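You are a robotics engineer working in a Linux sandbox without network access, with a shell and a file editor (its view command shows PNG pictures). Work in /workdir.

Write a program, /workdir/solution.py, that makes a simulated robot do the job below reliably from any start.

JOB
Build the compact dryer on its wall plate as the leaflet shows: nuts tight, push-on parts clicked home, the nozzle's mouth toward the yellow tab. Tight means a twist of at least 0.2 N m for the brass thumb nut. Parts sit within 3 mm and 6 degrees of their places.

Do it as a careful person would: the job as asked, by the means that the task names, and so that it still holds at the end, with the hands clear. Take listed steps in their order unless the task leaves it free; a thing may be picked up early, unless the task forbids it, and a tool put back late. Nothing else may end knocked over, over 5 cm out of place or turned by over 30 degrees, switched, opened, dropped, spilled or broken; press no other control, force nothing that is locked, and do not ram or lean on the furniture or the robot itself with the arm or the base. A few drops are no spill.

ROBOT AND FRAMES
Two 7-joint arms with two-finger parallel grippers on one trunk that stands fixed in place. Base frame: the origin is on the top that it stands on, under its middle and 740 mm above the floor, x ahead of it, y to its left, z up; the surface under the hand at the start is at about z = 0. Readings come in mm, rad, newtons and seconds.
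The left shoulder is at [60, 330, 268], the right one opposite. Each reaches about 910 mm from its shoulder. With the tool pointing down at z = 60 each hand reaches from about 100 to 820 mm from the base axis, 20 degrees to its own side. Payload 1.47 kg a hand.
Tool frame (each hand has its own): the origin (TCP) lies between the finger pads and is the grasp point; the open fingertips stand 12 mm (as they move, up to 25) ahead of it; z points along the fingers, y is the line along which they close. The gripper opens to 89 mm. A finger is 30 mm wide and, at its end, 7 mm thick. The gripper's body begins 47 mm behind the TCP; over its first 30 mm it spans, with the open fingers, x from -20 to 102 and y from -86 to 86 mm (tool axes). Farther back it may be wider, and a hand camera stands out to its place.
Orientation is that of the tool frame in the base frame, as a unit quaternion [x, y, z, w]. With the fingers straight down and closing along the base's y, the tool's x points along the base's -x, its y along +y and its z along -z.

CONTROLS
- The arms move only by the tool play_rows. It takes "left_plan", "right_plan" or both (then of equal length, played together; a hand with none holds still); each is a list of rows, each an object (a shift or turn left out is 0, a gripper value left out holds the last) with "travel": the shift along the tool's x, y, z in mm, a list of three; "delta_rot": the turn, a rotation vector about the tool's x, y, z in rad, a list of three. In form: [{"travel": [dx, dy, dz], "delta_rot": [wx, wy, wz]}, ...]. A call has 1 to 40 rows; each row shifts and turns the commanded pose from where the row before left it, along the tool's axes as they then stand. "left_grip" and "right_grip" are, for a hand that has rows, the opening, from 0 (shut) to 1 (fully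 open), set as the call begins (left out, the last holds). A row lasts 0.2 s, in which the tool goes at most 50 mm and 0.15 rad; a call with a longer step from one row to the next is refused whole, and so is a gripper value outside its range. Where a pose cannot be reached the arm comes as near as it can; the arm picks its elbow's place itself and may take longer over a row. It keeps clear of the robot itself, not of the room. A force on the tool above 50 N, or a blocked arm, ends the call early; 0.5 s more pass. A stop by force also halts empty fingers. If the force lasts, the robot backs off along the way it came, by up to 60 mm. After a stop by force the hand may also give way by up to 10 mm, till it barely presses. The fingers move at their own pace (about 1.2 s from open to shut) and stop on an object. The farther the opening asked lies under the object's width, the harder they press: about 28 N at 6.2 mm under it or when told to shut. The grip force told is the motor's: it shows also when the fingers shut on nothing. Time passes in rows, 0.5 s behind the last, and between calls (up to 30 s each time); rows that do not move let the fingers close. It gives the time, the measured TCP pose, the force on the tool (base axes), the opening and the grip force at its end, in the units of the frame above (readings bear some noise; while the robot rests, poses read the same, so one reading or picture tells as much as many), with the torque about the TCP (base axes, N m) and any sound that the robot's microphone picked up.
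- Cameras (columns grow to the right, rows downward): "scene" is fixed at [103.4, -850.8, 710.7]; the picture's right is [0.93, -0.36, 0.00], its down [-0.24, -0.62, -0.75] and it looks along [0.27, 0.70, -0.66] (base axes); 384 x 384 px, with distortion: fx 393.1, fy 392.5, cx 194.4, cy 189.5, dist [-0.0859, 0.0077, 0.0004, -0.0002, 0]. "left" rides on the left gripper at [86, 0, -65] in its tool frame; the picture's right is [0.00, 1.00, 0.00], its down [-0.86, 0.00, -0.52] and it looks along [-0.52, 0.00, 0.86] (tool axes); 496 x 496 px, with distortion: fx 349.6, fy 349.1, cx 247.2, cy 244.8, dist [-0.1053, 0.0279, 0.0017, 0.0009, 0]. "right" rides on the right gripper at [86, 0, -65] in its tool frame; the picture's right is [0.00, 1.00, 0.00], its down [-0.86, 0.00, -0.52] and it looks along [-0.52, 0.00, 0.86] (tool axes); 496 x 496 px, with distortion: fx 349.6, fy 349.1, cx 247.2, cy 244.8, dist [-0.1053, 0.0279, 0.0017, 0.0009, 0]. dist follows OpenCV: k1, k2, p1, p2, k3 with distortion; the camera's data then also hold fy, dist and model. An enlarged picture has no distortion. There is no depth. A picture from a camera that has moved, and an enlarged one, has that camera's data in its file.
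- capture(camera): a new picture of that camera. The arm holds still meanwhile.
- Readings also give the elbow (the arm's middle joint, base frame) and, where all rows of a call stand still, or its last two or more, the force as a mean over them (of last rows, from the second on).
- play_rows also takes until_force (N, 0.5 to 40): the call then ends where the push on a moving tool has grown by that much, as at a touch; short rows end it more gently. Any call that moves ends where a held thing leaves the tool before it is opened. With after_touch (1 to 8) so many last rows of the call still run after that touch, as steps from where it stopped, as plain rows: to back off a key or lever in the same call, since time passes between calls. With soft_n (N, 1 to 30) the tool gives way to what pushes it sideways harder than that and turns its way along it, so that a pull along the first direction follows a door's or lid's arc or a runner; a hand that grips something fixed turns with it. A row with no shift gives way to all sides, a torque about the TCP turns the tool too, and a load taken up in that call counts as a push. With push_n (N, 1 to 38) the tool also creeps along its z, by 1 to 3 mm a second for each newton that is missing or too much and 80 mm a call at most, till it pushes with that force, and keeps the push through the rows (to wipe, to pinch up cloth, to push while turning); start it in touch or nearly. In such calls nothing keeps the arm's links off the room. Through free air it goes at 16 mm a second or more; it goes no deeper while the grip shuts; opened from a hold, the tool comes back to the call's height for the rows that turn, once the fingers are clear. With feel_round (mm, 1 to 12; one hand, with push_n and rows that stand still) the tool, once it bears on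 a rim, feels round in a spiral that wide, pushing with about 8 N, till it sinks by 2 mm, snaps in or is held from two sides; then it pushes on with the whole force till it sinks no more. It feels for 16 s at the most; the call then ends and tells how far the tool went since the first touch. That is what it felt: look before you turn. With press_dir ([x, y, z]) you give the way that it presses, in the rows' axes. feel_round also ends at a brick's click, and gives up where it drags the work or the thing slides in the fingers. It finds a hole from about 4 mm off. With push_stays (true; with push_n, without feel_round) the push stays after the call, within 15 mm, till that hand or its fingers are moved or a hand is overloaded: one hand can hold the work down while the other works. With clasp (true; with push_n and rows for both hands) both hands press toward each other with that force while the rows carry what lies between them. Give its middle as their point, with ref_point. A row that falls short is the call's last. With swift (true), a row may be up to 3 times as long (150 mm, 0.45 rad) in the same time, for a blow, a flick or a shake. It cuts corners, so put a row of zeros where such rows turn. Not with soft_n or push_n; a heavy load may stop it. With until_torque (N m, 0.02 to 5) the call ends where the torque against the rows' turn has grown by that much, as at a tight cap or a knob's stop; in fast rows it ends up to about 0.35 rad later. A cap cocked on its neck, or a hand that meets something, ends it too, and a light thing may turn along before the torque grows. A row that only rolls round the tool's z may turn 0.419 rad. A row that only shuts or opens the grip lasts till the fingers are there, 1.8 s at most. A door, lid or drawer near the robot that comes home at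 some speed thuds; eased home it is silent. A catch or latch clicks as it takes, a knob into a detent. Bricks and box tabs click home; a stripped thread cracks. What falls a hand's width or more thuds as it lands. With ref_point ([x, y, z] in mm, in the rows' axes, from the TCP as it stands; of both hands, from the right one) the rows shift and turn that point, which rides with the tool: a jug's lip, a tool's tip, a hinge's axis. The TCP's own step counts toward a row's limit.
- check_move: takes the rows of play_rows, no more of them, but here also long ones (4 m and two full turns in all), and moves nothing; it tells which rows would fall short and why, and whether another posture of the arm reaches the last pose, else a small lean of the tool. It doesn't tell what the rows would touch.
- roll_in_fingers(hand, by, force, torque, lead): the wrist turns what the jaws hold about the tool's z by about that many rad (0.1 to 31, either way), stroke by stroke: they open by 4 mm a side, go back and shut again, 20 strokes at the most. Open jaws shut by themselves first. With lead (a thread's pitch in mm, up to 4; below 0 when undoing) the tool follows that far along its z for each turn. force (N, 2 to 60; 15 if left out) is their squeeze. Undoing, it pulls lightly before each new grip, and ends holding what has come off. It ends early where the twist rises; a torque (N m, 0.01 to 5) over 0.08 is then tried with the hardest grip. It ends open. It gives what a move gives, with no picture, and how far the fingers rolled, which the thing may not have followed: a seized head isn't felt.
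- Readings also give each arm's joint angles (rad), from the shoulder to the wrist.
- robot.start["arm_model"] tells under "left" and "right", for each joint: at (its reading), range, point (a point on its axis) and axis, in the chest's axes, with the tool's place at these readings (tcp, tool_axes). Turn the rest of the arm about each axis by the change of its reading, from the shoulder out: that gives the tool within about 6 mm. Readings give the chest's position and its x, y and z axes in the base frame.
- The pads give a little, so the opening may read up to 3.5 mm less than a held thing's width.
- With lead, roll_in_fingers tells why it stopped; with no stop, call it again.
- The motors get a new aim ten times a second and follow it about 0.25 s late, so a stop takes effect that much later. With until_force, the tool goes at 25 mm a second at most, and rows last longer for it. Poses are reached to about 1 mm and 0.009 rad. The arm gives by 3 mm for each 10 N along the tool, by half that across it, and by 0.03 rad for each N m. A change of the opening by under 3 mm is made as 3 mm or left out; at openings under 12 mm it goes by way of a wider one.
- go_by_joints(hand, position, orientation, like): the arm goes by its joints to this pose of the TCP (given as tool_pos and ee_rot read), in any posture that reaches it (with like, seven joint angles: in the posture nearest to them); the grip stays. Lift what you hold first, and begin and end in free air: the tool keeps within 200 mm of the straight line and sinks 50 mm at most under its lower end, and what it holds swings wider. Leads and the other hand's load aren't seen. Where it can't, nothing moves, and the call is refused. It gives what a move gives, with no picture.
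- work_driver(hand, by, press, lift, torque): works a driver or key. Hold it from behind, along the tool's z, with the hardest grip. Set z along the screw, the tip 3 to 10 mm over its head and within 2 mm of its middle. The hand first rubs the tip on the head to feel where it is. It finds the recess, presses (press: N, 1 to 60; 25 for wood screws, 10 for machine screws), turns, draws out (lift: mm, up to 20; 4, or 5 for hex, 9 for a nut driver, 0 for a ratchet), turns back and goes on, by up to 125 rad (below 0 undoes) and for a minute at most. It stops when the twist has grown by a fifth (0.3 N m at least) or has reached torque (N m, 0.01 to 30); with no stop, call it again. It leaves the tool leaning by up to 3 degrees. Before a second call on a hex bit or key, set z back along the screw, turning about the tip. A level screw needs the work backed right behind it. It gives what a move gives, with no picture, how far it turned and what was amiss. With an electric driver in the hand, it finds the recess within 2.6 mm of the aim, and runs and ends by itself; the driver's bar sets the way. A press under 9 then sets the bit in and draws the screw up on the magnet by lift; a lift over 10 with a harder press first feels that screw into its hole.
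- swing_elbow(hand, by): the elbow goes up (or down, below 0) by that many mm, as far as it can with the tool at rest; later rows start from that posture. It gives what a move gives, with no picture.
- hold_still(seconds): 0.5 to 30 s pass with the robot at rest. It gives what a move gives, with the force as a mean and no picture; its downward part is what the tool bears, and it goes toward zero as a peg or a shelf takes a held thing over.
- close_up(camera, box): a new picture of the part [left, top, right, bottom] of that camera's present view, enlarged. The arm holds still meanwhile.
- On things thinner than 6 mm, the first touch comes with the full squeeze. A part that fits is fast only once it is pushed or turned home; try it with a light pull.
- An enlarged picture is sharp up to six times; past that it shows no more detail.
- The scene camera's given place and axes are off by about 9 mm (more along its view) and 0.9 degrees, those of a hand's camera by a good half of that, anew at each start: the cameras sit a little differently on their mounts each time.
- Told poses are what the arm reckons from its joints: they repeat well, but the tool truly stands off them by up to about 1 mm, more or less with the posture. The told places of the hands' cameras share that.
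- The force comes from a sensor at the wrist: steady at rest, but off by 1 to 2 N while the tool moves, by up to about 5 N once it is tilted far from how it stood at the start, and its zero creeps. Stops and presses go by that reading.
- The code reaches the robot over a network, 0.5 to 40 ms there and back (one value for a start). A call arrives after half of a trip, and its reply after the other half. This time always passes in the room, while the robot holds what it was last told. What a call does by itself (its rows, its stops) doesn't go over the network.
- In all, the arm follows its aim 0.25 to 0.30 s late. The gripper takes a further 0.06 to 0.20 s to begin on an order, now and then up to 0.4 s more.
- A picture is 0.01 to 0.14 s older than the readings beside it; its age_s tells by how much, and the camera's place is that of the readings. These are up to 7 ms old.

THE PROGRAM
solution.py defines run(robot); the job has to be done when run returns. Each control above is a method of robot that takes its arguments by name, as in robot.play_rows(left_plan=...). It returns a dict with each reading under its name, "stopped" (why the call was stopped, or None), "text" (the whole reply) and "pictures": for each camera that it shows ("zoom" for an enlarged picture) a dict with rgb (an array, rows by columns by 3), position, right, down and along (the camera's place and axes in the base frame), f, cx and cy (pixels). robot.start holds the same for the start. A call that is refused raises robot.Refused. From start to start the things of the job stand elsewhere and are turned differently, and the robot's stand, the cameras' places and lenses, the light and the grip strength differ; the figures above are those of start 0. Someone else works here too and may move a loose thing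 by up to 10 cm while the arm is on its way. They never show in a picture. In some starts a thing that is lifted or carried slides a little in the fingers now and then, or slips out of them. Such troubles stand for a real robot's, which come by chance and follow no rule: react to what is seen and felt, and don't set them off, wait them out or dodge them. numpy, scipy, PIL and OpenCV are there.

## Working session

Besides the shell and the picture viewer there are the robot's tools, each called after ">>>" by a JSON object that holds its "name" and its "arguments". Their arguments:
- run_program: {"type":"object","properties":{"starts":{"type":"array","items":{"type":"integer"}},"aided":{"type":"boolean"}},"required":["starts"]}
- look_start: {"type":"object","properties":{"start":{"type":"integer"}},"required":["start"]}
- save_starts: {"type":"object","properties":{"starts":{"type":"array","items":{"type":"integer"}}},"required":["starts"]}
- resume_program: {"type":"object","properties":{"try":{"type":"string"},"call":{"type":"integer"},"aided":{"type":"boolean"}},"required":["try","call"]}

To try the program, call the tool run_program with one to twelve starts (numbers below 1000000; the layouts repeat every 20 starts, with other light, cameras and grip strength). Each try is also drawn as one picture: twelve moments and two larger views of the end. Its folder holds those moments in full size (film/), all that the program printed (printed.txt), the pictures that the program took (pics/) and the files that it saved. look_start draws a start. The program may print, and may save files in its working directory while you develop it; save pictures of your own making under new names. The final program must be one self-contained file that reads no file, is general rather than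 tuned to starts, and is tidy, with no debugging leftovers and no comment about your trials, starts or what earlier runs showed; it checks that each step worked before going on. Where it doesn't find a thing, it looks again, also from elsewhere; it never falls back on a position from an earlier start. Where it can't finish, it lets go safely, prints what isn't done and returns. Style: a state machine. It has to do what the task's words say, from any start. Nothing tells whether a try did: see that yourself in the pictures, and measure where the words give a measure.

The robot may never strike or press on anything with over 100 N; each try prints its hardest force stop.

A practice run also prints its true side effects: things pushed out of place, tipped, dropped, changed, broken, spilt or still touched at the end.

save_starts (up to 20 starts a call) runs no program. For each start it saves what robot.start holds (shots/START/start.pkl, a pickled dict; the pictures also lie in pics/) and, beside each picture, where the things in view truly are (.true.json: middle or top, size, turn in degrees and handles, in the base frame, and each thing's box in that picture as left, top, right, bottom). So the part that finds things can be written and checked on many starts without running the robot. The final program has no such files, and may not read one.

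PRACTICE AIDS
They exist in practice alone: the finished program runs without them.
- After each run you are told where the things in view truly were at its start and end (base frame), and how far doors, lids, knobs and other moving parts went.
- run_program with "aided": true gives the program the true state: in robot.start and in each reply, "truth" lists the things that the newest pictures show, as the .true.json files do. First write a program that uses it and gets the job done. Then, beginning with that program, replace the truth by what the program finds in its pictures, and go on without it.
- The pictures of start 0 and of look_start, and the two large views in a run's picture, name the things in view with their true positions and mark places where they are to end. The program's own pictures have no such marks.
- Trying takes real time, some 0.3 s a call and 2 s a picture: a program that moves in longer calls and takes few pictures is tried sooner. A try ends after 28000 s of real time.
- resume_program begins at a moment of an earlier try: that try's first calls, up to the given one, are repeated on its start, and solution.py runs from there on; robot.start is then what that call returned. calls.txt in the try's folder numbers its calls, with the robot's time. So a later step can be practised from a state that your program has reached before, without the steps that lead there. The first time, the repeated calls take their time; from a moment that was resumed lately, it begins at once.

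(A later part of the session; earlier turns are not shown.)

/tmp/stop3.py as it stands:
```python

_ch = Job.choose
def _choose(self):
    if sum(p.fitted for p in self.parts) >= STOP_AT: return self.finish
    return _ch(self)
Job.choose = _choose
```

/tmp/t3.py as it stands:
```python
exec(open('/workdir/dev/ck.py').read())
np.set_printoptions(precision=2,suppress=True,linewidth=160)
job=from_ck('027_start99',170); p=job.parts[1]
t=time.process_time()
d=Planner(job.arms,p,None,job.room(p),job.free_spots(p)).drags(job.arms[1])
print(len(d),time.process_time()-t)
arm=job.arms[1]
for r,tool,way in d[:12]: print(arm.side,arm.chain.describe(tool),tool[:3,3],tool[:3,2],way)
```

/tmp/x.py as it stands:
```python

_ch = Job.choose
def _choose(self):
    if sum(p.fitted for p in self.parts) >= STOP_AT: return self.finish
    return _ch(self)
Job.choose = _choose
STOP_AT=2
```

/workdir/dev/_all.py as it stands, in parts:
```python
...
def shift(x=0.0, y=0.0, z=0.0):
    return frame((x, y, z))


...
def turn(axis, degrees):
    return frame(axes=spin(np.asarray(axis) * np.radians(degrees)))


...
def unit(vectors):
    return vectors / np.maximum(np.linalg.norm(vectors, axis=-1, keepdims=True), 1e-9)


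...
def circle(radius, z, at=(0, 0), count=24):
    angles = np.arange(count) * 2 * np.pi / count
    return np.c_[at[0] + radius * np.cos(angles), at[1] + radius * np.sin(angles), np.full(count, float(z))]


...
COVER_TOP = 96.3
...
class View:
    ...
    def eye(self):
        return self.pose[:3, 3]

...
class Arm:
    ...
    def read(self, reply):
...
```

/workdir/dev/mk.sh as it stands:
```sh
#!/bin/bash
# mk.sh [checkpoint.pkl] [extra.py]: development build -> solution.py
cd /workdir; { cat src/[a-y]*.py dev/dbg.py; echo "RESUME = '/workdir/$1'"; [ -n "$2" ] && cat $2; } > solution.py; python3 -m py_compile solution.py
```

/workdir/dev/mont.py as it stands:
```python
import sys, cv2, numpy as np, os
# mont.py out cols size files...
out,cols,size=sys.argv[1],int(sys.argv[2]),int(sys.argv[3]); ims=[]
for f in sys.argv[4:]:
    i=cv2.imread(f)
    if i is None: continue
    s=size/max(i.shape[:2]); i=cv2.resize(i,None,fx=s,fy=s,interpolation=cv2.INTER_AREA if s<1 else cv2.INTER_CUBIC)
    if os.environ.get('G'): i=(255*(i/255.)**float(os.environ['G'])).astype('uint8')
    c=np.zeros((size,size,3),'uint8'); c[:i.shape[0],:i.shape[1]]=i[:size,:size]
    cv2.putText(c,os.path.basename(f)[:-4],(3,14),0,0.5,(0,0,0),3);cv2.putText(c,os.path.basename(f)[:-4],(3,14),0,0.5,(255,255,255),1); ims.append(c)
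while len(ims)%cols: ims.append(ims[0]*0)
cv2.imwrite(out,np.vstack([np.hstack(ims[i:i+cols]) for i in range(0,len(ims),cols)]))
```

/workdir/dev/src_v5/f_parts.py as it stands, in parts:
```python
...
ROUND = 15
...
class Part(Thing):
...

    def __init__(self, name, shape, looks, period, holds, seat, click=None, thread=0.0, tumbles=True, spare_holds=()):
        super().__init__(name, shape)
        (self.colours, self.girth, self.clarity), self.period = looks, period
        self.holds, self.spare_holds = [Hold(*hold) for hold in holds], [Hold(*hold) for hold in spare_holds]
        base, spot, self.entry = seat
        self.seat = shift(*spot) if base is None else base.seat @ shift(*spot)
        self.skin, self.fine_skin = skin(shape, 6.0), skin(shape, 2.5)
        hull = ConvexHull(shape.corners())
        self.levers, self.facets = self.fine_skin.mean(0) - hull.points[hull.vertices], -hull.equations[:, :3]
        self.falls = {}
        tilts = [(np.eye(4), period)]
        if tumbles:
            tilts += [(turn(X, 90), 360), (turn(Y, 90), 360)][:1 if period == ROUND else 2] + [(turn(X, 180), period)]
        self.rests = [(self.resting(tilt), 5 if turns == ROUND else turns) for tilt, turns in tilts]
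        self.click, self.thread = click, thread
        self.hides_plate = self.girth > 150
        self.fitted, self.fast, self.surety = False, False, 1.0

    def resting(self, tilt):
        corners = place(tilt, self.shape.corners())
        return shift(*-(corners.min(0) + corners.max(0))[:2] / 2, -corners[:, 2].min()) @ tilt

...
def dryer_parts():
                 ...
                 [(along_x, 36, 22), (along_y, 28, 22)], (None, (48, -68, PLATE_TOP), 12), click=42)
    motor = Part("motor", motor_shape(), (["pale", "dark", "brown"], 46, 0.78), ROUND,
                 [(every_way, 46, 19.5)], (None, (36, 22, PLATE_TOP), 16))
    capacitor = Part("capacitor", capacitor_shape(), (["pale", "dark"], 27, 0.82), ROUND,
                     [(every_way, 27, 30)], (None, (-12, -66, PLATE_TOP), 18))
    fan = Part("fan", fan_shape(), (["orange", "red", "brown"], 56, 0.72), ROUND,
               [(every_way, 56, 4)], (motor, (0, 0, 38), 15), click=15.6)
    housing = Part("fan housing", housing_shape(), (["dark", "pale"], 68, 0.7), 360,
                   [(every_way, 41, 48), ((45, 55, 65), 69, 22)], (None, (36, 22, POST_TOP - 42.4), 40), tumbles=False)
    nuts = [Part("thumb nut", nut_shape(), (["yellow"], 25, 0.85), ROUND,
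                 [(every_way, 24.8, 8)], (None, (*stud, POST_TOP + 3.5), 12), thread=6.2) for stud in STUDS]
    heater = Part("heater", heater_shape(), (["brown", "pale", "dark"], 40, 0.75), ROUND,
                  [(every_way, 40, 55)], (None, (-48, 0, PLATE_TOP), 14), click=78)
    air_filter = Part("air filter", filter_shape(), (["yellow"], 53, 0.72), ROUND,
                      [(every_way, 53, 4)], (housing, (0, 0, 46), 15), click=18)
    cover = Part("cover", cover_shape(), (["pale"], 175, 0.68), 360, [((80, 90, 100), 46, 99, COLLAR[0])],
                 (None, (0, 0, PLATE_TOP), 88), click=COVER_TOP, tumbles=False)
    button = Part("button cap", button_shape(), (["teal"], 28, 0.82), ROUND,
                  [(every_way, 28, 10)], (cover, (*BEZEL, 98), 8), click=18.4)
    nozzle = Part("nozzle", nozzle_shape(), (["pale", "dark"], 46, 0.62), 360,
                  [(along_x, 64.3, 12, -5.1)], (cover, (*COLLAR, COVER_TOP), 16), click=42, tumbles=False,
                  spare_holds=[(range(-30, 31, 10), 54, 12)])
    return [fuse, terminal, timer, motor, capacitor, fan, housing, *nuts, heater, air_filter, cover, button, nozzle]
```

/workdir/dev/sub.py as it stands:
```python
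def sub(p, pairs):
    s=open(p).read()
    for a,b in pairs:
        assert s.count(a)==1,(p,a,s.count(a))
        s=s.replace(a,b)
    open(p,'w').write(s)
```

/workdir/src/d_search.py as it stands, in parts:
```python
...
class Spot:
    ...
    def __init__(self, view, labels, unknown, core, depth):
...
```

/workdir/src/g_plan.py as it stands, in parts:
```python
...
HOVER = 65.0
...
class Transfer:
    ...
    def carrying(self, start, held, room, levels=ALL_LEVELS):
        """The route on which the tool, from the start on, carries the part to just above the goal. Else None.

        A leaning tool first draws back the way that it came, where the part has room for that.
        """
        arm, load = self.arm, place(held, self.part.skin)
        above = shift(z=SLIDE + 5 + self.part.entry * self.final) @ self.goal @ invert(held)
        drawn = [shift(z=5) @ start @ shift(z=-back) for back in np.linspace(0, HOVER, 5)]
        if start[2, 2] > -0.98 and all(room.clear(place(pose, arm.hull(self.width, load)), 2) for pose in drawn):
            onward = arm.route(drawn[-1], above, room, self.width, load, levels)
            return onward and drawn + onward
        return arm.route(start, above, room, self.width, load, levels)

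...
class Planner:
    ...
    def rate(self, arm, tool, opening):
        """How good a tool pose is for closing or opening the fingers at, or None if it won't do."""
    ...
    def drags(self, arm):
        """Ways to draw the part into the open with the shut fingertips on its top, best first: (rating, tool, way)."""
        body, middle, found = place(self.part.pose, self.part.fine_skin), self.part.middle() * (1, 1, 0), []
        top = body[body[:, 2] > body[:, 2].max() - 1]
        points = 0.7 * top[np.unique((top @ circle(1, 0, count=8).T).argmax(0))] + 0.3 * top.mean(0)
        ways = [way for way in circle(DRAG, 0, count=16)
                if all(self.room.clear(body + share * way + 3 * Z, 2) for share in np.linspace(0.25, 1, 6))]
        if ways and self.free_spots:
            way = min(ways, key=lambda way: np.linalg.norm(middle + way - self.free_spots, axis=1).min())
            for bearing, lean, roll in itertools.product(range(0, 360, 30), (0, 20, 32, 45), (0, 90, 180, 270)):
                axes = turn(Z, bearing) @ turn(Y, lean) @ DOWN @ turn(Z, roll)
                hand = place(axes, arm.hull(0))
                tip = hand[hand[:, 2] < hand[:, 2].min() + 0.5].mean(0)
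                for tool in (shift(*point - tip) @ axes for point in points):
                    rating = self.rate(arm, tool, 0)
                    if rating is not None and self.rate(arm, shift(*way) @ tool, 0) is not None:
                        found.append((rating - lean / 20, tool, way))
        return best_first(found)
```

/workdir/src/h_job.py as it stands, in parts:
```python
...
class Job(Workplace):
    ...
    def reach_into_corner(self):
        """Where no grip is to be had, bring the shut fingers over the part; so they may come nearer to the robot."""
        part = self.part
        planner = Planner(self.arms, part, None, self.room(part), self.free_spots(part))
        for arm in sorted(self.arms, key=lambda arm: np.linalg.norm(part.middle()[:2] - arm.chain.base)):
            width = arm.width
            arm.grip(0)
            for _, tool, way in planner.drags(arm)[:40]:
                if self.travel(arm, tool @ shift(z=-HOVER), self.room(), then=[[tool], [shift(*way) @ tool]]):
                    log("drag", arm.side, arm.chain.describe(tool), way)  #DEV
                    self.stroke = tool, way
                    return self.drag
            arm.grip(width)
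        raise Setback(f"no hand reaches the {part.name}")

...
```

>>> {"name": "resume_program", "arguments": {"try": "027_start99", "call": 170, "aided": true}}

```text
start 99: the program ran to its end; ended at 287 s after 26 calls; force stops 0; side effects: none; picture: runs/034_start99/film.png
truly, at the start (base frame, mm): white capacitor middle [331.0, -255.0, 26.0], turned -74.0 degrees; fan motor middle [216.0, -246.0, 27.0], turned -31.0 degrees; black fan housing middle [520.0, -415.0, 30.0], turned 177.0 degrees; blue timer middle [258.0, 143.0, 14.0], turned 170.0 degrees; red fuse carrier middle [230.0, 243.0, 7.0], turned -148.0 degrees; orange fan middle [352.0, -390.0, 11.0], turned -138.0 degrees; brass thumb nut middle [191.0, -151.0, 10.0], turned -74.0 degrees; brass thumb nut middle [443.0, -282.0, 10.0], turned 32.0 degrees; yellow air filter middle [231.0, -423.0, 9.0], turned 178.0 degrees; brown heater middle [431.0, 122.0, 20.0], turned 155.0 degrees; white dryer cover middle [490.0, 289.0, 56.0], turned 179.0 degrees; air nozzle middle [121.0, 47.0, 21.0], turned -170.0 degrees; teal button cap middle [325.0, -175.0, 10.0], turned 169.0 degrees; dryer leaflet middle [593.0, -64.0, 133.0], turned -91.0 degrees; dryer wall plate middle [307.0, -10.0, 41.0], turned -90.0 degrees
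truly, at the end (base frame, mm): white capacitor middle [331.0, -255.0, 26.0], turned -74.0 degrees; fan motor middle [216.0, -246.0, 27.0], turned -31.0 degrees; black fan housing middle [520.0, -415.0, 30.0], turned 177.0 degrees; blue timer middle [259.0, 143.0, 14.0], turned 169.0 degrees; red fuse carrier middle [265.0, 52.0, 20.0], turned 90.0 degrees; orange fan middle [352.0, -390.0, 11.0], turned -138.0 degrees; brass thumb nut middle [191.0, -151.0, 10.0], turned -74.0 degrees; brass thumb nut middle [443.0, -282.0, 10.0], turned 32.0 degrees; yellow air filter middle [231.0, -423.0, 9.0], turned 178.0 degrees; brown heater middle [431.0, 122.0, 20.0], turned 155.0 degrees; white dryer cover middle [490.0, 290.0, 56.0], turned 179.0 degrees; air nozzle middle [121.0, 47.0, 21.0], turned -170.0 degrees; teal button cap middle [325.0, -175.0, 10.0], turned 169.0 degrees; dryer wall plate middle [307.0, -10.0, 41.0], turned -90.0 degrees; dryer leaflet middle [593.0, -64.0, 133.0], turned -91.0 degrees
```

```bash
cd /workdir; grep MAP runs/034_start99/log.txt | cut -c5-160 | uniq | head
```

```text
32 0 4 [-10.  40.   0.] [-9.88 39.85 -0.03] [-0.6 -2.5  6.3] 0.1
32 90 4 [ 10. -40.  -0.] [  9. -39.   0.] [-0.2  1.1  2.9] -0.2
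no 45 90 [ -40.68  271.09   50.63 -169.32   -0.77   -0.15] 20 False
no 32 180 [-43.14 272.94  56.73 143.14  -0.34  -0.45] 20 True
no 32 90 [ -41.8   272.14   52.75 -168.2    -0.55   -0.11] 20 False
no 45 180 [-42.31 267.81  55.93 142.31  -0.48  -0.62] 20 False
```

```bash
cd /workdir; python3 - <<'E'
exec(open('dev/sub.py').read())
sub('src/g_plan.py',[("""        points = 0.7 * top[np.unique((top @ circle(1, 0, count=8).T).argmax(0))] + 0.3 * top.mean(0)
""","""        rim = top[np.unique((top @ circle(1, 0, count=8).T).argmax(0))]
        points = np.vstack([top.mean(0)] + [share * rim + (1 - share) * top.mean(0) for share in (0.4, 0.7)])
"""),("""                for tool in (shift(*point - tip) @ axes for point in points):
                    rating = self.rate(arm, tool, 0)
                    if rating is not None and self.rate(arm, shift(*way) @ tool, 0) is not None:
                        found.append((rating - lean / 20, tool, way))
""","""                for point in points:
                    tool, tipsy = shift(*point - tip) @ axes, max(0, (point - top.mean(0)) @ unit(way))
                    rating = self.rate(arm, tool, 0)
                    if rating is not None and self.rate(arm, shift(*way) @ tool, 0) is not None:
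                        found.append((rating - lean / 20 - tipsy, tool, way))
""")])
sub('src/h_job.py',[("planner.drags(arm)[:40]","planner.drags(arm)[:100]")])
E
python3 /tmp/t3.py | head -5; dev/mk.sh runs/027_start99/ck_170.pkl /tmp/x.py
```

```text
85 1.690346179
right [108.83  95.51  43.91 -48.83   0.59   0.52] [  28.97 -239.7    43.91] [-0.35 -0.61 -0.71] [63.64 63.64  0.  ]
right [114.19  96.68  43.67  35.81  -0.46   0.64] [  20.19 -241.91   43.67] [ 0.61 -0.35 -0.71] [63.64 63.64  0.  ]
right [108.56  95.62  43.67 -48.56   0.59   0.52] [  29.36 -239.45   43.67] [-0.35 -0.61 -0.71] [63.64 63.64  0.  ]
right [114.6  102.48  43.92  35.4   -0.45   0.64] [  17.14 -236.92   43.92] [ 0.61 -0.35 -0.71] [63.64 63.64  0.  ]
```

>>> {"name": "resume_program", "arguments": {"try": "027_start99", "call": 170, "aided": true}}

```text
start 99: the program ran to its end; ended at 514 s after 168 calls; force stops 0; side effects: none; picture: runs/035_start99/film.png
truly, at the start (base frame, mm): white capacitor middle [331.0, -255.0, 26.0], turned -74.0 degrees; fan motor middle [216.0, -246.0, 27.0], turned -31.0 degrees; black fan housing middle [520.0, -415.0, 30.0], turned 177.0 degrees; blue timer middle [258.0, 143.0, 14.0], turned 170.0 degrees; red fuse carrier middle [230.0, 243.0, 7.0], turned -148.0 degrees; orange fan middle [352.0, -390.0, 11.0], turned -138.0 degrees; brass thumb nut middle [191.0, -151.0, 10.0], turned -74.0 degrees; brass thumb nut middle [443.0, -282.0, 10.0], turned 32.0 degrees; yellow air filter middle [231.0, -423.0, 9.0], turned 178.0 degrees; brown heater middle [431.0, 122.0, 20.0], turned 155.0 degrees; white dryer cover middle [490.0, 289.0, 56.0], turned 179.0 degrees; air nozzle middle [121.0, 47.0, 21.0], turned -170.0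 degrees; teal button cap middle [325.0, -175.0, 10.0], turned 169.0 degrees; dryer leaflet middle [593.0, -64.0, 133.0], turned -91.0 degrees; dryer wall plate middle [307.0, -10.0, 41.0], turned -90.0 degrees
truly, at the end (base frame, mm): white capacitor middle [331.0, -255.0, 26.0], turned -74.0 degrees; fan motor middle [216.0, -246.0, 27.0], turned -31.0 degrees; black fan housing middle [520.0, -415.0, 30.0], turned 177.0 degrees; blue timer middle [258.0, 143.0, 14.0], turned 170.0 degrees; green terminal block middle [255.0, -70.0, 18.0], turned 90.0 degrees; red fuse carrier middle [265.0, 52.0, 20.0], turned 90.0 degrees; orange fan middle [352.0, -390.0, 11.0], turned -138.0 degrees; brass thumb nut middle [191.0, -151.0, 10.0], turned -74.0 degrees; brass thumb nut middle [443.0, -282.0, 10.0], turned 32.0 degrees; yellow air filter middle [231.0, -423.0, 9.0], turned 178.0 degrees; brown heater middle [431.0, 122.0, 20.0], turned 155.0 degrees; white dryer cover middle [490.0, 290.0, 56.0], turned 179.0 degrees; air nozzle middle [121.0, 47.0, 21.0], turned -170.0 degrees; teal button cap middle [325.0, -175.0, 10.0], turned 169.0 degrees; blue valve knob middle [450.0, 660.0, 8.0], turned -90.0 degrees
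Not fitted: timer, motor, capacitor, fan, fan housing, thumb nut, thumb nut, heater, air filter, cover, button cap, nozzle (None).
```

```bash
cd /workdir; grep "STATE\|^drag\|push_n\|HUNT\|hunted\|SETBACK\|transfer" runs/035_start99/log.txt | cut -c1-200 | head -32; grep -c check: runs/035_start99/log.txt
```

```text
STATE _choose None
STATE reach_into_corner terminal block
drag right [114.6  102.48  43.92  35.4   -0.45   0.64] [63.64 63.64  0.  ]
STATE drag terminal block
  #184 t262.4 play r plan=16 push_n=4 press_dir=[0.707187001732575, -0.0005073978782989719, 0.707026369471383] [80.3, -173.6, 34.1] F [-0.5, -1.0, 0.2] w 0.0 e562 
STATE back_off terminal block
STATE survey terminal block
HUNT 1 terminal block [  92.76 -189.35   25.  ] 125 3 TRUE [[34.0, -244.0, 8.0]]
hunted terminal block 0.75 [  37.1  -244.95   15.48] [-0.42 -0.83  0.37] False
STATE _choose terminal block
STATE reach_into_corner terminal block
drag right [104.45 106.84  40.33  45.55   0.39   0.4 ] [83.15 34.44  0.  ]
STATE drag terminal block
STATE back_off terminal block
STATE survey terminal block
STATE _choose terminal block
transfer terminal block left False 32.0 58.0 pick [-83.36 548.09  31.6  -33.45  -0.34  -0.51] put [-57.29 621.45  31.59  -0.65  -0.01  -0.61] [ 392.57 -188.14    8.  ]
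STATE inspect terminal block
STATE grasp terminal block
STATE carry terminal block
STATE set_down terminal block
STATE survey terminal block
STATE _choose terminal block
transfer terminal block right False 32.0 58.0 pick [ 18.59 367.49  31.59 -76.53   0.59   0.14] put [ 68.54 600.21  29.28 -39.34  -0.61  -0.74] [300. 240.   0.]
STATE inspect terminal block
STATE grasp terminal block
STATE carry terminal block
STATE set_down terminal block
STATE survey terminal block
STATE _choose terminal block
transfer terminal block left True 32 58 pick [-20.52 256.47  37.4   49.72   0.    -0.  ] put [-63.87 445.72  42.49  63.84   0.     0.  ] [256.16 -70.22   5.09]
STATE inspect terminal block
29
```

```bash
cd /workdir; ls runs/027_start97/ck_* runs/027_start94/ck_* | tr '\n' ' '; (cat /tmp/stop3.py; echo "STOP_AT=9") > /tmp/x.py; dev/mk.sh runs/027_start97/ck_454.pkl /tmp/x.py
```

```text
runs/027_start94/ck_181.pkl runs/027_start94/ck_346.pkl runs/027_start94/ck_396.pkl runs/027_start94/ck_421.pkl runs/027_start94/ck_441.pkl runs/027_start94/ck_474.pkl runs/027_start94/ck_494.pkl runs/027_start94/ck_520.pkl runs/027_start94/ck_548.pkl runs/027_start94/ck_691.pkl runs/027_start94/ck_719.pkl runs/027_start94/ck_746.pkl runs/027_start94/ck_774.pkl runs/027_start94/ck_90.pkl runs/027_start97/ck_101.pkl runs/027_start97/ck_169.pkl runs/027_start97/ck_278.pkl runs/027_start97/ck_327.pkl runs/027_start97/ck_372.pkl runs/027_start97/ck_390.pkl runs/027_start97/ck_430.pkl runs/027_start97/ck_454.pkl 
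```

>>> {"name": "resume_program", "arguments": {"try": "027_start97", "call": 454, "aided": true}}

```text
start 97: the program ran to its end; ended at 1267 s after 114 calls; force stops 0; side effects: none; picture: runs/036_start97/film.png
truly, at the start (base frame, mm): white capacitor middle [452.0, 52.0, 26.0], turned 157.0 degrees; fan motor middle [67.0, -171.0, 27.0], turned -142.0 degrees; black fan housing middle [397.0, -189.0, 30.0], turned -99.0 degrees; blue timer middle [368.0, -60.0, 14.0], turned -141.0 degrees; green terminal block middle [87.0, -66.0, 8.0], turned -142.0 degrees; red fuse carrier middle [166.0, 411.0, 7.0], turned 16.0 degrees; brass thumb nut middle [144.0, 76.0, 10.0], turned 101.0 degrees; yellow air filter middle [479.0, -346.0, 9.0], turned -22.0 degrees; brown heater middle [411.0, 320.0, 20.0], turned -128.0 degrees; white dryer cover middle [404.0, 508.0, 56.0], turned 177.0 degrees; air nozzle middle [301.0, 300.0, 21.0], turned 79.0 degrees; teal button cap middle [164.0, 162.0, 10.0], turned -5.0 degrees; dryer wall plate middle [307.0, 90.0, 41.0], turned -90.0 degrees; dryer leaflet middle [589.0, 40.0, 133.0], turned -90.0 degrees
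truly, at the end (base frame, mm): white capacitor middle [303.0, 25.0, 30.0], turned 163.0 degrees; black fan housing middle [340.0, 112.0, 54.0], turned -89.0 degrees; blue timer middle [363.0, 22.0, 25.0], turned -90.0 degrees; green terminal block middle [255.0, 30.0, 18.0], turned 90.0 degrees; red fuse carrier middle [265.0, 152.0, 20.0], turned -90.0 degrees; orange fan middle [352.0, 112.0, 53.0], turned -90.0 degrees; brass thumb nut middle [351.0, 166.0, 80.0], turned 139.0 degrees; brass thumb nut middle [351.0, 58.0, 80.0], turned -83.0 degrees; yellow air filter middle [479.0, -346.0, 9.0], turned -22.0 degrees; brown heater middle [411.0, 320.0, 20.0], turned -128.0 degrees; white dryer cover middle [404.0, 508.0, 56.0], turned 177.0 degrees; air nozzle middle [301.0, 300.0, 21.0], turned 79.0 degrees; teal button cap middle [164.0, 162.0, 10.0], turned -5.0 degrees; blue valve knob middle [450.0, 760.0, 8.0], turned -90.0 degrees
Not fitted: heater, air filter, cover, button cap, nozzle (the left arm did not get there: it fell short).
```

```bash
cd /workdir; grep "STATE\|^drag\|HUNT\|hunted\|SETBACK\|transfer" runs/036_start97/log.txt | cut -c1-200 | head -32; grep -c check: runs/036_start97/log.txt
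```

```text
STATE _choose None
transfer thumb nut left False 24.8 50.8 pick [-87.02 565.68  29.61 -33.71  -0.53  -0.8 ] put [-72.83 446.35  29.61 -90.43  -0.96   0.01] [ 180. -100.    0.]
STATE inspect thumb nut
STATE grasp thumb nut
STATE carry thumb nut
SETBACK the left arm did not get there: it fell short wall 226 cpu 7 TRUE [144.0, 76.0, 10.0] [101.0] TRUE [83.0, -246.0, 12.0] [-35.0]
STATE recover thumb nut
STATE put_back thumb nut
STATE back_off thumb nut
STATE survey thumb nut
STATE _choose thumb nut
transfer thumb nut left False 24.8 50.8 pick [-86.78 563.55  32.06 146.01  -0.34  -0.51] put [-73.09 458.51  32.06  40.18  -0.39   0.47] [ 180. -100.    0.]
STATE inspect thumb nut
STATE grasp thumb nut
STATE carry thumb nut
STATE set_down thumb nut
STATE survey thumb nut
STATE _choose thumb nut
transfer thumb nut left True 24.8 50.8 pick [-74.41 446.43  32.98  -3.5   -0.    -0.  ] put [-42.92 397.18 103.72 -32.09  -0.    -0.  ] [350.89  59.42  70.75]
STATE inspect thumb nut
STATE grasp thumb nut
STATE carry thumb nut
STATE align thumb nut
STATE insert thumb nut
STATE tighten thumb nut
STATE release thumb nut
STATE verify thumb nut
STATE _choose thumb nut
transfer thumb nut right True 24.8 50.8 pick [ 78.39 415.68  32.98   0.14   0.    -0.  ] put [ 59.55 575.28 103.69  15.34  -0.     0.  ] [351.61 165.88  70.71]
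STATE inspect thumb nut
STATE grasp thumb nut
STATE carry thumb nut
0
```

```bash
cd /workdir; grep -v "^  ov\|miss\|shows\|hold \|check:" runs/036_start97/log.txt | cut -c1-260 | sed -n 2,24p
```

```text
  #457 t788.9 play r plan=13 [528.3, -167.0, 242.2] F [-0.2, -0.3, 0.6] w 88.8 e556 
  #458 t791.9 play r plan=12 [505.8, -452.3, 337.2] F [-0.1, -0.1, 0.6] w 88.8 e564 
  #459 t795.7 play r plan=12 [337.0, -658.0, 431.5] F [-0.7, 0.0, 0.5] w 88.8 e565 
  #460 t797.2 play r plan=1 [335.3, -659.9, 430.6] F [-0.3, -0.1, 0.4] w 88.8 e565 
  #462 t800.2 play l plan=12 [498.0, 448.5, 338.8] F [-0.8, -0.2, 0.4] w 88.5 e564 
  #463 t803.2 play l plan=12 [510.0, 167.7, 247.7] F [-0.3, -0.4, -0.1] w 88.5 e565 
  #464 t806.1 play l plan=12 [350.0, -80.0, 157.5] F [-0.4, -0.2, 0.5] w 88.5 e560 
  #465 t808.9 play l plan=11 [116.7, -189.1, 67.2] F [-0.7, -0.3, -0.1] w 88.5 e527 
transfer thumb nut left False 24.8 50.8 pick [-87.02 565.68  29.61 -33.71  -0.53  -0.8 ] put [-72.83 446.35  29.61 -90.43  -0.96   0.01] [ 180. -100.    0.]
STATE inspect thumb nut
inspect evidence 66.88 66.87 (np.float64(0.008303119899989504), np.float64(1.5705060309724954))
inspect 1.5 0.0
STATE grasp thumb nut
  #467 t810.7 play l plan=1 grip=0.57 [106.7, -207.1, 52.4] F [-0.2, -0.4, -0.1] w 50.4 e515 
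  #468 t813.5 play l plan=11 until_force=6 [89.8, -235.2, 30.1] F [-0.3, -0.6, 0.2] w 50.4 e494 
grasp off 0.88 [ 1.04 -0.67 -0.5 ]
  #470 t815.4 play l plan=2 grip=0.14 [89.9, -235.1, 30.1] F [-0.3, -0.6, 0.4] w 24.9 e494 
STATE carry thumb nut
  #472 t816.2 play l plan=11 [90.1, -235.2, 31.9] F [-0.5, -0.9, 0.3] w 24.9 e495 left hand out of reach, approached as far as the arm can: row 1 (row 1: the arm would meet the robot's body; short by 3.0 mm and 0.0 rad)
SETBACK the left arm did not get there: it fell short wall 226 cpu 7 TRUE [144.0, 76.0, 10.0] [101.0] TRUE [83.0, -246.0, 12.0] [-35.0]
STATE recover thumb nut
  #473 t817.2 play l plan=2 grip=0.14 [90.1, -235.1, 31.7] F [-0.4, -0.7, -0.1] w 24.9 e495 
STATE put_back thumb nut
```

```bash
cd /workdir; python3 - <<'E'
exec(open('dev/sub.py').read())
sub('src/g_plan.py',[("for back in np.linspace(0, HOVER, 5)]","for back in np.linspace(8, HOVER, 5)]")])
E
dev/mk.sh runs/027_start94/ck_774.pkl; cat dev/sum.sh
```

```text
#!/bin/bash
# sum.sh NNN: the events of each try of a run
for d in /workdir/runs/$1_*/; do echo "== $(basename $d)"; grep "SETBACK\|SLIPPED\|left the tool\|leant\|REFUSED\|moved?\|^missing\|blocked\|Traceback" $d/log.txt | cut -c1-${W:-170} | head -${N:-25}; grep -c CHECKPOINT $d/log.txt; done
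```

>>> {"name": "resume_program", "arguments": {"try": "027_start94", "call": 774, "aided": true}}

```text
start 94: the program ran to its end; ended at 1889 s after 115 calls; force stops 0; side effects: none; picture: runs/037_start94/film.png
truly, at the start (base frame, mm): white capacitor middle [314.0, -144.0, 26.0], turned 64.0 degrees; fan motor middle [283.0, -78.0, 27.0], turned -5.0 degrees; black fan housing middle [528.0, -344.0, 30.0], turned 174.0 degrees; blue timer middle [378.0, -83.0, 14.0], turned -164.0 degrees; green terminal block middle [467.0, -52.0, 8.0], turned -51.0 degrees; orange fan middle [412.0, -168.0, 11.0], turned 0.0 degrees; brass thumb nut middle [194.0, 64.0, 10.0], turned -74.0 degrees; brass thumb nut middle [387.0, -266.0, 10.0], turned -117.0 degrees; yellow air filter middle [129.0, -109.0, 9.0], turned 66.0 degrees; brown heater middle [305.0, 254.0, 20.0], turned -4.0 degrees; white dryer cover middle [295.0, 463.0, 56.0], turned 169.0 degrees; air nozzle middle [156.0, 203.0, 21.0], turned -43.0 degrees; teal button cap middle [500.0, 38.0, 10.0], turned -128.0 degrees; dryer wall plate middle [357.0, 90.0, 41.0], turned -90.0 degrees; dryer leaflet middle [639.0, 40.0, 133.0], turned -90.0 degrees
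truly, at the end (base frame, mm): white dryer cover middle [365.0, 90.0, 60.0], turned -90.0 degrees; air nozzle middle [74.0, 30.0, 21.0], turned -166.0 degrees; teal button cap middle [317.0, 148.0, 111.0], turned -136.0 degrees; white valve head middle [415.0, 640.0, 26.0], turned -90.0 degrees; blue valve knob middle [330.0, 659.0, 8.0], turned -90.0 degrees; blue valve knob middle [330.0, 727.0, 8.0], turned -90.0 degrees; blue valve knob middle [330.0, 795.0, 8.0], turned -90.0 degrees
Not fitted: nozzle (no hand reaches the nozzle).
```

```bash
cd /workdir; grep "STATE\|^drag\|HUNT\|hunted\|SETBACK\|transfer\|^shows\|^hold\|verify" runs/037_start94/log.txt | cut -c1-170 | head -60
```

```text
STATE choose None
transfer nozzle right False 54 80 pick [ 79.57 546.99  41.15  -0.5   -0.    -0.52] put [ 47.49 264.38  41.16  88.29   0.52  -0.02] [ 238.65 -135.21    0.  ]
STATE inspect nozzle
shows nozzle 1.1 0.64 0.9 [156.31 203.05  20.99] 1.0
STATE grasp nozzle
shows nozzle 1.19 0.71 0.85 [156.01 202.65  21.86] 1.0
STATE carry nozzle
SETBACK the right arm did not get there: stopped in row 14 (right hand): the held thing left the tool; the commanded pose is now the measured one wall 502 cpu 4 TRUE [70.
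STATE recover nozzle
STATE back_off nozzle
STATE survey nozzle
shows nozzle 0.05 0.05 0.58 [ -76.76 -137.9    21.  ] 1.0
shows nozzle 0.76 0.45 0.79 [74.67 31.23 20.99] 1.0
shows nozzle 0.26 0.2 0.5 [-160.97   49.05   21.  ] 1.0
HUNT 5 nozzle [75.   35.34 25.  ] 20 3 TRUE [[74.0, 30.0, 21.0]]
hunted nozzle 0.74 [73.04 32.69 22.75] [-0.04  0.11 -0.99] True
STATE choose nozzle
transfer nozzle left False 67.58 89.0 pick [-83.81 289.17  26.45 121.95  -0.57  -0.24] put [-68.51 502.27  49.27 -90.24  -0.94   0.  ] [ 260.9  -138.36   30.05]
STATE inspect nozzle
shows nozzle 0.62 0.47 0.25 [73.58 31.37 20.55] -1.0
SETBACK the nozzle is not where it was wall 559 cpu 34 TRUE [74.0, 30.0, 21.0] [-166.0]
STATE recover nozzle
STATE back_off nozzle
STATE survey nozzle
shows nozzle 0.91 0.51 0.98 [73.63 31.59 21.  ] 1.0
STATE choose nozzle
STATE choose nozzle
STATE reach_into_corner nozzle
SETBACK no hand reaches the nozzle wall 564 cpu 35 TRUE [74.0, 30.0, 21.0] [-166.0]
STATE recover nozzle
STATE back_off nozzle
STATE survey nozzle
STATE choose nozzle
STATE reach_into_corner nozzle
SETBACK no hand reaches the nozzle wall 566 cpu 35 TRUE [74.0, 30.0, 21.0] [-166.0]
STATE recover nozzle
STATE back_off nozzle
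STATE survey nozzle
STATE choose nozzle
STATE reach_into_corner nozzle
SETBACK no hand reaches the nozzle wall 568 cpu 36 TRUE [74.0, 30.0, 21.0] [-166.0]
STATE recover nozzle
STATE back_off nozzle
STATE survey nozzle
STATE choose nozzle
STATE reach_into_corner nozzle
SETBACK no hand reaches the nozzle wall 570 cpu 36 TRUE [74.0, 30.0, 21.0] [-166.0]
STATE recover nozzle
STATE back_off nozzle
STATE survey nozzle
STATE choose nozzle
STATE reach_into_corner nozzle
SETBACK no hand reaches the nozzle wall 572 cpu 36 TRUE [74.0, 30.0, 21.0] [-166.0]
STATE recover nozzle
STATE back_off nozzle
STATE survey nozzle
STATE choose nozzle
STATE reach_into_corner nozzle
SETBACK no hand reaches the nozzle wall 574 cpu 36 TRUE [74.0, 30.0, 21.0] [-166.0]
STATE recover nozzle
```

```bash
cd /workdir; grep -v "^  ov\|miss\|shows\|hold \|check:" runs/037_start94/log.txt | cut -c1-220 | sed -n 12,22p; ls runs/037_start94/ov/*.jpg | head -20; python3 dev/mont.py pics/a.png 4 400 $(ls runs/037_start94/ov/*.jpg | head -11) runs/037_start94/film/$(ls runs/037_start94/film | tail -1)
```

```text
STATE grasp nozzle
  #786 t1666.9 play r plan=1 grip=0.9 [155.2, 185.9, 75.4] F [0.1, -0.6, 0.6] w 80.1 e534 
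  #787 t1669.7 play r plan=11 until_force=6 [159.7, 205.2, 40.6] F [0.3, -0.4, 0.7] w 80.1 e511 
grasp off 0.71 [ 1.8  -0.67 -0.61]
  #789 t1671.4 play r plan=2 grip=0.47 [159.5, 205.6, 41.5] F [-0.1, 0.4, 2.4] w 54.0 e511 
STATE carry nozzle
  #791 t1674.7 play r plan=14 [211.9, 77.4, 170.8] F [-0.1, -0.4, 0.8] w 42.0 e565 heard: thud | stopped in row 14 (right hand): the held thing left the tool; the commanded pose is now the measured one
SETBACK the right arm did not get there: stopped in row 14 (right hand): the held thing left the tool; the commanded pose is now the measured one wall 502 cpu 4 TRUE [70.0, 45.0, 27.0] [-175.0]
STATE recover nozzle
  #792 t1675.6 play r plan=2 grip=0.47 [212.1, 77.5, 170.8] F [0.1, -0.2, 0.8] w 42.0 e565 
STATE back_off nozzle
runs/037_start94/ov/001_insp.jpg
runs/037_start94/ov/002_rec.jpg
runs/037_start94/ov/003_rec.jpg
runs/037_start94/ov/004_rec.jpg
runs/037_start94/ov/006_hunt.jpg
runs/037_start94/ov/007_hunt.jpg
runs/037_start94/ov/008_hunt.jpg
runs/037_start94/ov/009_insp.jpg
runs/037_start94/ov/010_rec.jpg
```

View /workdir/pics/a.png

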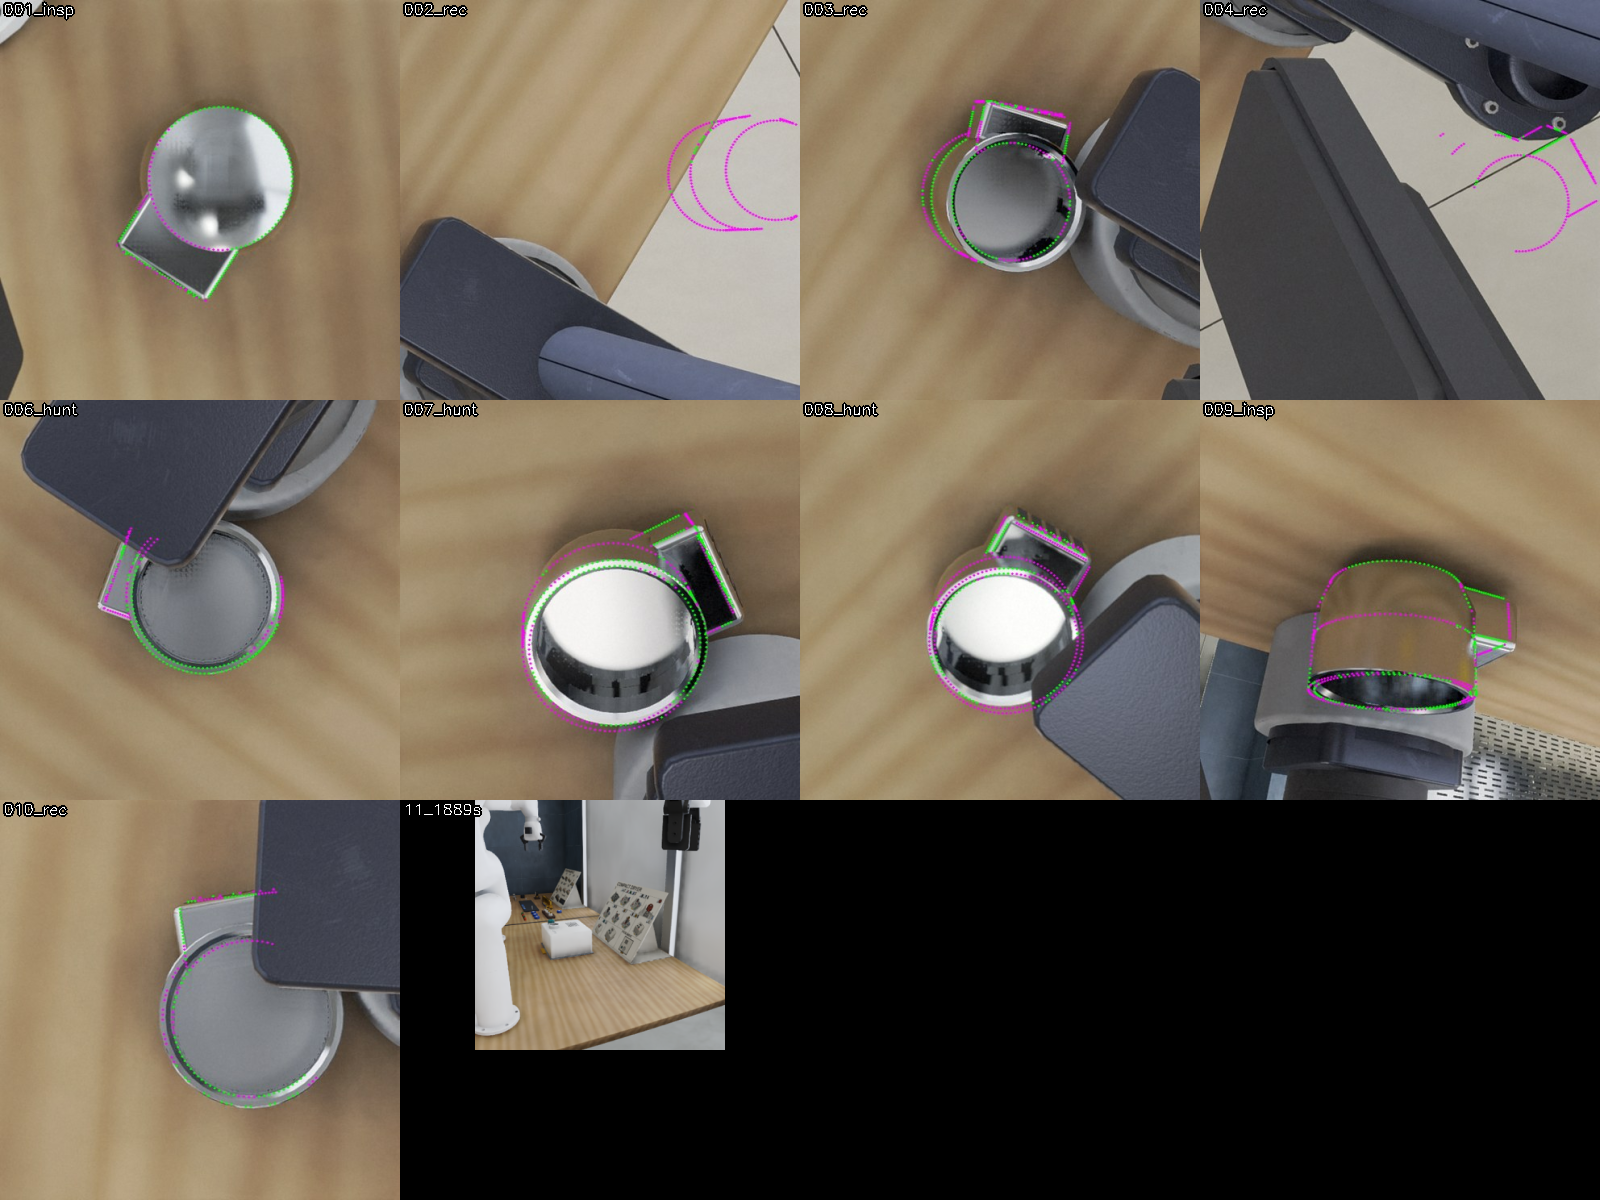

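```bash
cd /workdir; python3 - <<'E'
exec(open('dev/sub.py').read())
sub('src/f_parts.py',[("""    def __init__(self, name, shape, looks, period, holds, seat, click=None, thread=0.0, tumbles=True, spare_holds=()):
""","""    def __init__(self, name, shape, looks, period, holds, seat, click=None, thread=0.0, spare_holds=()):
"""),("""        tilts = [(np.eye(4), period)]
        if tumbles:
            tilts += [(turn(X, 90), 360), (turn(Y, 90), 360)][:1 if period == ROUND else 2] + [(turn(X, 180), period)]
        self.rests = [(self.resting(tilt), 5 if turns == ROUND else turns) for tilt, turns in tilts]
        self.click, self.thread = click, thread
        self.hides_plate = self.girth > 150
""","""        self.hides_plate, self.shiny = self.girth > 150, "chrome" in self.colours
        tilts = [(np.eye(4), period)] + [(turn(X, 90), 360), (turn(Y, 90), 360)][:{ROUND: 1, 180: 2, 360: 0}[period]]
        tilts += [] if self.hides_plate else [(turn(X, 180), period)]
        self.rests = [(self.resting(tilt), 5 if turns == ROUND else turns) for tilt, turns in tilts]
        self.click, self.thread = click, thread
"""),(", 40), tumbles=False)",", 40))"),("click=COVER_TOP, tumbles=False)","click=COVER_TOP)"),("click=42, tumbles=False,","click=42,")])
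E
sed -n 1,118p src/d_search.py
```

```text
# ---------------------------------------------------------------------------
# Finding things: by their colours first, then by their edges
# ---------------------------------------------------------------------------

# Each colour as log(red / green) and log(blue / green), counted from the table's wood.
HUES = {"wood": (0.03, 0.0), "pale": (-0.19, 0.38), "brown": (0.3, -0.06), "orange": (0.72, -0.18), "red": (1.0, 0.28),
        "yellow": (0.0, -0.72), "green": (-1.0, -0.28), "teal": (-1.0, 0.4), "blue": (-0.7, 0.95)}
COLOURS = [*HUES, "dark"]


def best_first(entries):
    """The entries, each a tuple that starts with a score, in falling order of that."""
    return sorted(entries, key=lambda entry: -entry[0])


def wood_colour(view):
    """The mean colour of the table's wood as this camera sees it."""
    rgb = cv2.blur(view.rgb, (5, 5)).reshape(-1, 3).astype(float)
    return np.median(rgb[(rgb[:, 0] > 1.05 * rgb[:, 1]) & (rgb[:, 1] > 1.15 * rgb[:, 2]) & (rgb[:, 1] > 40)], axis=0)


@functools.lru_cache(maxsize=4)
def colour_map(view):
    """For each pixel, the index of its colour in COLOURS."""
    light = np.log((cv2.GaussianBlur(view.rgb.astype(np.float32), (0, 0), 0.8) + 2) / np.float32(view.wood + 2))
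    hue = light[..., ::2] - light[..., 1:2]
    labels = np.argmin([np.square(hue - np.float32(mark)).sum(2) for mark in HUES.values()], axis=0)
    brightest = light.max(2)
    labels[(brightest < -1.4) | (labels == COLOURS.index("pale")) & (brightest < -0.5)] = COLOURS.index("dark")
    return labels


def coloured(labels, colours):
    return np.isin(labels, [COLOURS.index(colour) for colour in colours])


def silhouette(view, things, margin=0):
    """The pixels that the things cover, and so many more round them."""
    mask = np.zeros(view.size[::-1], np.uint8)
    for shape, pose in things:
        for solid in shape.solids:
            local = place(invert(view.pose) @ pose, solid.corners)
            if local[:, 2].max() > 5:
                local[:, 2] = local[:, 2].clip(5)
                outline = cv2.convexHull(view.pixels(local).clip(-9000, 9000).round().astype(np.int32))
                cv2.fillConvexPoly(mask, outline, 1)
    return cv2.distanceTransform(1 - mask, cv2.DIST_L2, 3) <= margin


class Spot:
    """A patch of a picture that isn't bare table: its middle, the widest disc (mm) that fits in, and its colours."""

    def __init__(self, view, labels, unknown, core, depth):
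        rows, columns = np.nonzero(core)
        self.pixel = np.array([columns.mean(), rows.mean()])
        self.girth = 2 * depth * place(invert(view.pose), view.on_level(self.pixel, 20))[2] / view.focal
        away = cv2.distanceTransform(np.uint8(~core), cv2.DIST_L2, 3) / depth
        self.patch, around = away < 0.8, (away > 1.3) & (away < 1.8)
        self.stands_alone = unknown[around].sum() < 0.3 * around.sum()
        self.shares = np.bincount(labels[self.patch], minlength=len(COLOURS)) / self.patch.sum()

    def share(self, colours):
        return sum(self.shares[COLOURS.index(colour)] for colour in colours)


def spots(view, labels, known):
    """The patches that neither the table nor the known things account for, widest first."""
    mask = cv2.morphologyEx(np.uint8(labels > 0), cv2.MORPH_CLOSE, np.ones((3, 3)))
    holes = ndimage.label(mask == 0)[0]
    mask[np.bincount(holes.ravel())[holes] < 400] = 1
    mask[silhouette(view, [*known, *view.blockers], 5) | (view.rgb.max(2) == 0)] = 0
    found, unknown = [], mask.copy()
    while len(found) < 60:
        depth = cv2.distanceTransform(np.pad(mask, 1), cv2.DIST_L2, 5)[1:-1, 1:-1]
        if depth.max() < 4:
            break
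        cores = ndimage.label(depth > 0.8 * depth.max())[0]
        found.append(Spot(view, labels, unknown, cores == cores.flat[depth.argmax()], depth.max()))
        mask[cv2.dilate(np.uint8(found[-1].patch), np.ones((5, 5))) > 0] = 0
    return found


def colour_agreement(view, tint, shape, pose):
    """The share of a thing's outline that the mask tint fills, less half that share of its surroundings."""
    sighted = ~silhouette(view, view.blockers[:1], 3)
    thing, per_mm = (shape, pose), view.focal / np.linalg.norm(view.eye - pose[:3, 3])
    inside = silhouette(view, [thing]) & sighted
    around = silhouette(view, [thing], 7 * per_mm) & ~silhouette(view, [thing, *view.blockers], 2 * per_mm)
    return tint[inside].sum() / max(inside.sum(), 60) - 0.5 * tint[around].sum() / max(around.sum(), 1)


def edge_layer(along):
    """Which of eight directions lies across each of these directions of the picture."""
    return (np.arctan2(-along[:, 0], along[:, 1]) * 8 / np.pi).round().astype(int) % 8


@functools.lru_cache(maxsize=6)
def score_maps(view, step):
    """The picture shrunk by step: for each of eight directions, what an edge point across it scores.

    If the view has a tint (a mask of the colours looked for), the edges of known things count for nothing, and two
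    more maps tell what a point within the outline and a point just outside it score.
    """
    size = np.ceil(view.size / step).astype(int)
    grid = np.dstack(np.meshgrid(np.arange(size[0]), np.arange(size[1]))) * step
    down, right = np.gradient(sample(view.tone(step), grid), axis=(0, 1))
    slopes = np.array([np.linalg.norm(right * np.cos(angle) + down * np.sin(angle), axis=2)
                       for angle in np.arange(8) * np.pi / 8])
    maps = np.tanh((2 * (slopes - 0.7 * np.roll(slopes, 4, axis=0)) - Match.FAINT).clip(0) / Match.CLEAR) - 0.3
    if view.tint is None:
        return maps
    known = np.zeros(maps.shape, bool)
    for shape, pose in view.blockers[1:]:
        match = Match(view, shape, pose, 1.0)
        columns, rows = (match.targets / step).round().astype(int).clip(0, size - 1).T
        known[edge_layer(match.normals[:, ::-1] * (-1, 1)), rows, columns] = True
    maps[ndimage.maximum_filter(known, 3, mode="wrap") & (maps > 0)] = 0
```

```bash
cd /workdir; cat dev/data.py; cat dev/t_hold.py | head -40
```

```text
exec(open('/workdir/dev/tools.py').read())
SHORT={'white capacitor':'capacitor','fan motor':'motor','black fan housing':'housing','blue timer':'timer','green terminal block':'terminal','red fuse carrier':'fuse','orange fan':'fan','brass thumb nut':'nut','yellow air filter':'filter','brown heater':'heater','white dryer cover':'cover','air nozzle':'nozzle','teal button cap':'button','dryer wall plate':'plate','dryer leaflet':'leaflet'}
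def truth(start):
    L=start%20; out={}
    def add(t):
        if t['name'] in SHORT: out[(SHORT[t['name']],tuple(t['centre']))]=dict(t,kind=SHORT[t['name']])
    for f in glob.glob(f'/workdir/shots/{L}/pics/*.true.json'):
        for t in json.load(open(f))['things']: add(t)
    for f in glob.glob('/workdir/runs/010_start*/survey.pkl'):
        if int(f.split('start')[1].split('/')[0])%20==L:
            for k,s,p,pic,tr in ld(f):
                if k=='wide':
                    for t in tr: add(t)
    return list(out.values())
def pic(f):
    p=json.load(open(f[:-4]+'.json')); p['rgb']=cv2.imread(f)[:,:,::-1].copy(); return p
def views_of(run,first=False):
    out=[]
    for f in sorted(glob.glob(f'/workdir/runs/{run}/pics/*.png')):
        if '/000_' in f and not first or 'scene' in f: continue
        v=View(pic(f)); v.file=f; v.kind=f.split('_')[-1][:-4]; v.tool=v.told@invert(CAMERA); v.blockers=[(gripper(89)[0],v.tool)]; out.append(v)
    return out
RUNS=['009_start0']+[f'010_start{k}' for k in range(20,30)]
def startof(run): return int(run.split('start')[1])
def ov(run,n):
    f=glob.glob(f'/workdir/runs/{run}*/ov/{n:03d}_*.pkl')[0]; d=ld(f); P=d['told']
    v=View(dict(rgb=cv2.imdecode(d['png'],1),f=d['focal'],cx=d['centre'][0],cy=d['centre'][1],position=P[:3,3],right=P[:3,0],down=P[:3,1],along=P[:3,2]),invert(P)@d['pose'])
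    v.d=d; v.tool=d['tool']; v.mount=invert(P)@d['pose']; v.blockers=[(gripper(int(round(d['width'])))[0],d['tool'])]; v.p=d['poses'][0] if d['poses'] else None
    return v
exec(open('/workdir/dev/data.py').read())
import time
def log(*a): pass
parts={p.name:p for p in dryer_parts()}
mode=sys.argv[1]; rng=np.random.default_rng(1); ims=[]; labels=[]
for run in sys.argv[2:]:
  for r in sorted(glob.glob(f'/workdir/runs/{run}*')):
    r=os.path.basename(r)
    for f in sorted(glob.glob(f'/workdir/runs/{r}/ov/*_hold.pkl')):
        n=int(os.path.basename(f)[:3]); v=ov(r,n); part=parts[v.d['part']]; held=v.d['held']; tool=v.tool
        a0=agreement(part.shape,[v],tool@held); ref=invert(tool)@v.p; aref=agreement(part.shape,[v],v.p)
        if mode=='real':
            pass
            t0=time.time(); h,a=part.in_fingers(v,tool,held)
            c=lambda h: place(h,part.centre)
            if max(gap(h,ref))>1: print(r,n,part.name,f'old {aref:.2f} new {a:.2f} ({a/part.clarity:.2f})',c(h)-c(held),np.degrees(rotvec_of(h@invert(held))),'vs old',np.round(gap(h,ref),1),f'{time.time()-t0:.1f}s',flush=True)
            if max(gap(h,ref))>1.5: ims.append(overlay(v,[(part.shape,tool@h)],1)); labels.append(f'{r[4:]} {n}')
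        else:
            if aref<0.85*part.clarity or (os.environ.get('P') and os.environ['P'] not in part.name): continue
            pads=shift(z=12); d=rng.normal(size=2); d*=rng.uniform(2,6)/np.linalg.norm(d); ty=rng.uniform(-12,12); tz=rng.uniform(-7,7)*(part.period==360)
            prior=invert(pads@shift(d[0],0,abs(d[1]))@turn(Y,ty)@turn(Z,tz)@invert(pads))@ref
            t0=time.time(); h,a=part.in_fingers(v,tool,prior); h=part.nearest_alike(h,ref)
            e=gap(h,ref); print(r,n,part.name,f'ref {aref:.2f} new {a:.2f} ({a/part.clarity:.2f}) err {e[0]:.1f} {e[1]:.1f}','BAD' if e[0]>1.5 or e[1]>2.5 else '',f'{time.time()-t0:.1f}s',flush=True)
            if e[0]>1.5 or e[1]>2.5: ims.append(overlay(v,[(part.shape,tool@h)],1)); labels.append(f'{r[4:]} {n} {e[0]:.0f} {e[1]:.0f}')
if ims: mont(ims[:20],5,280,labels=labels)
```

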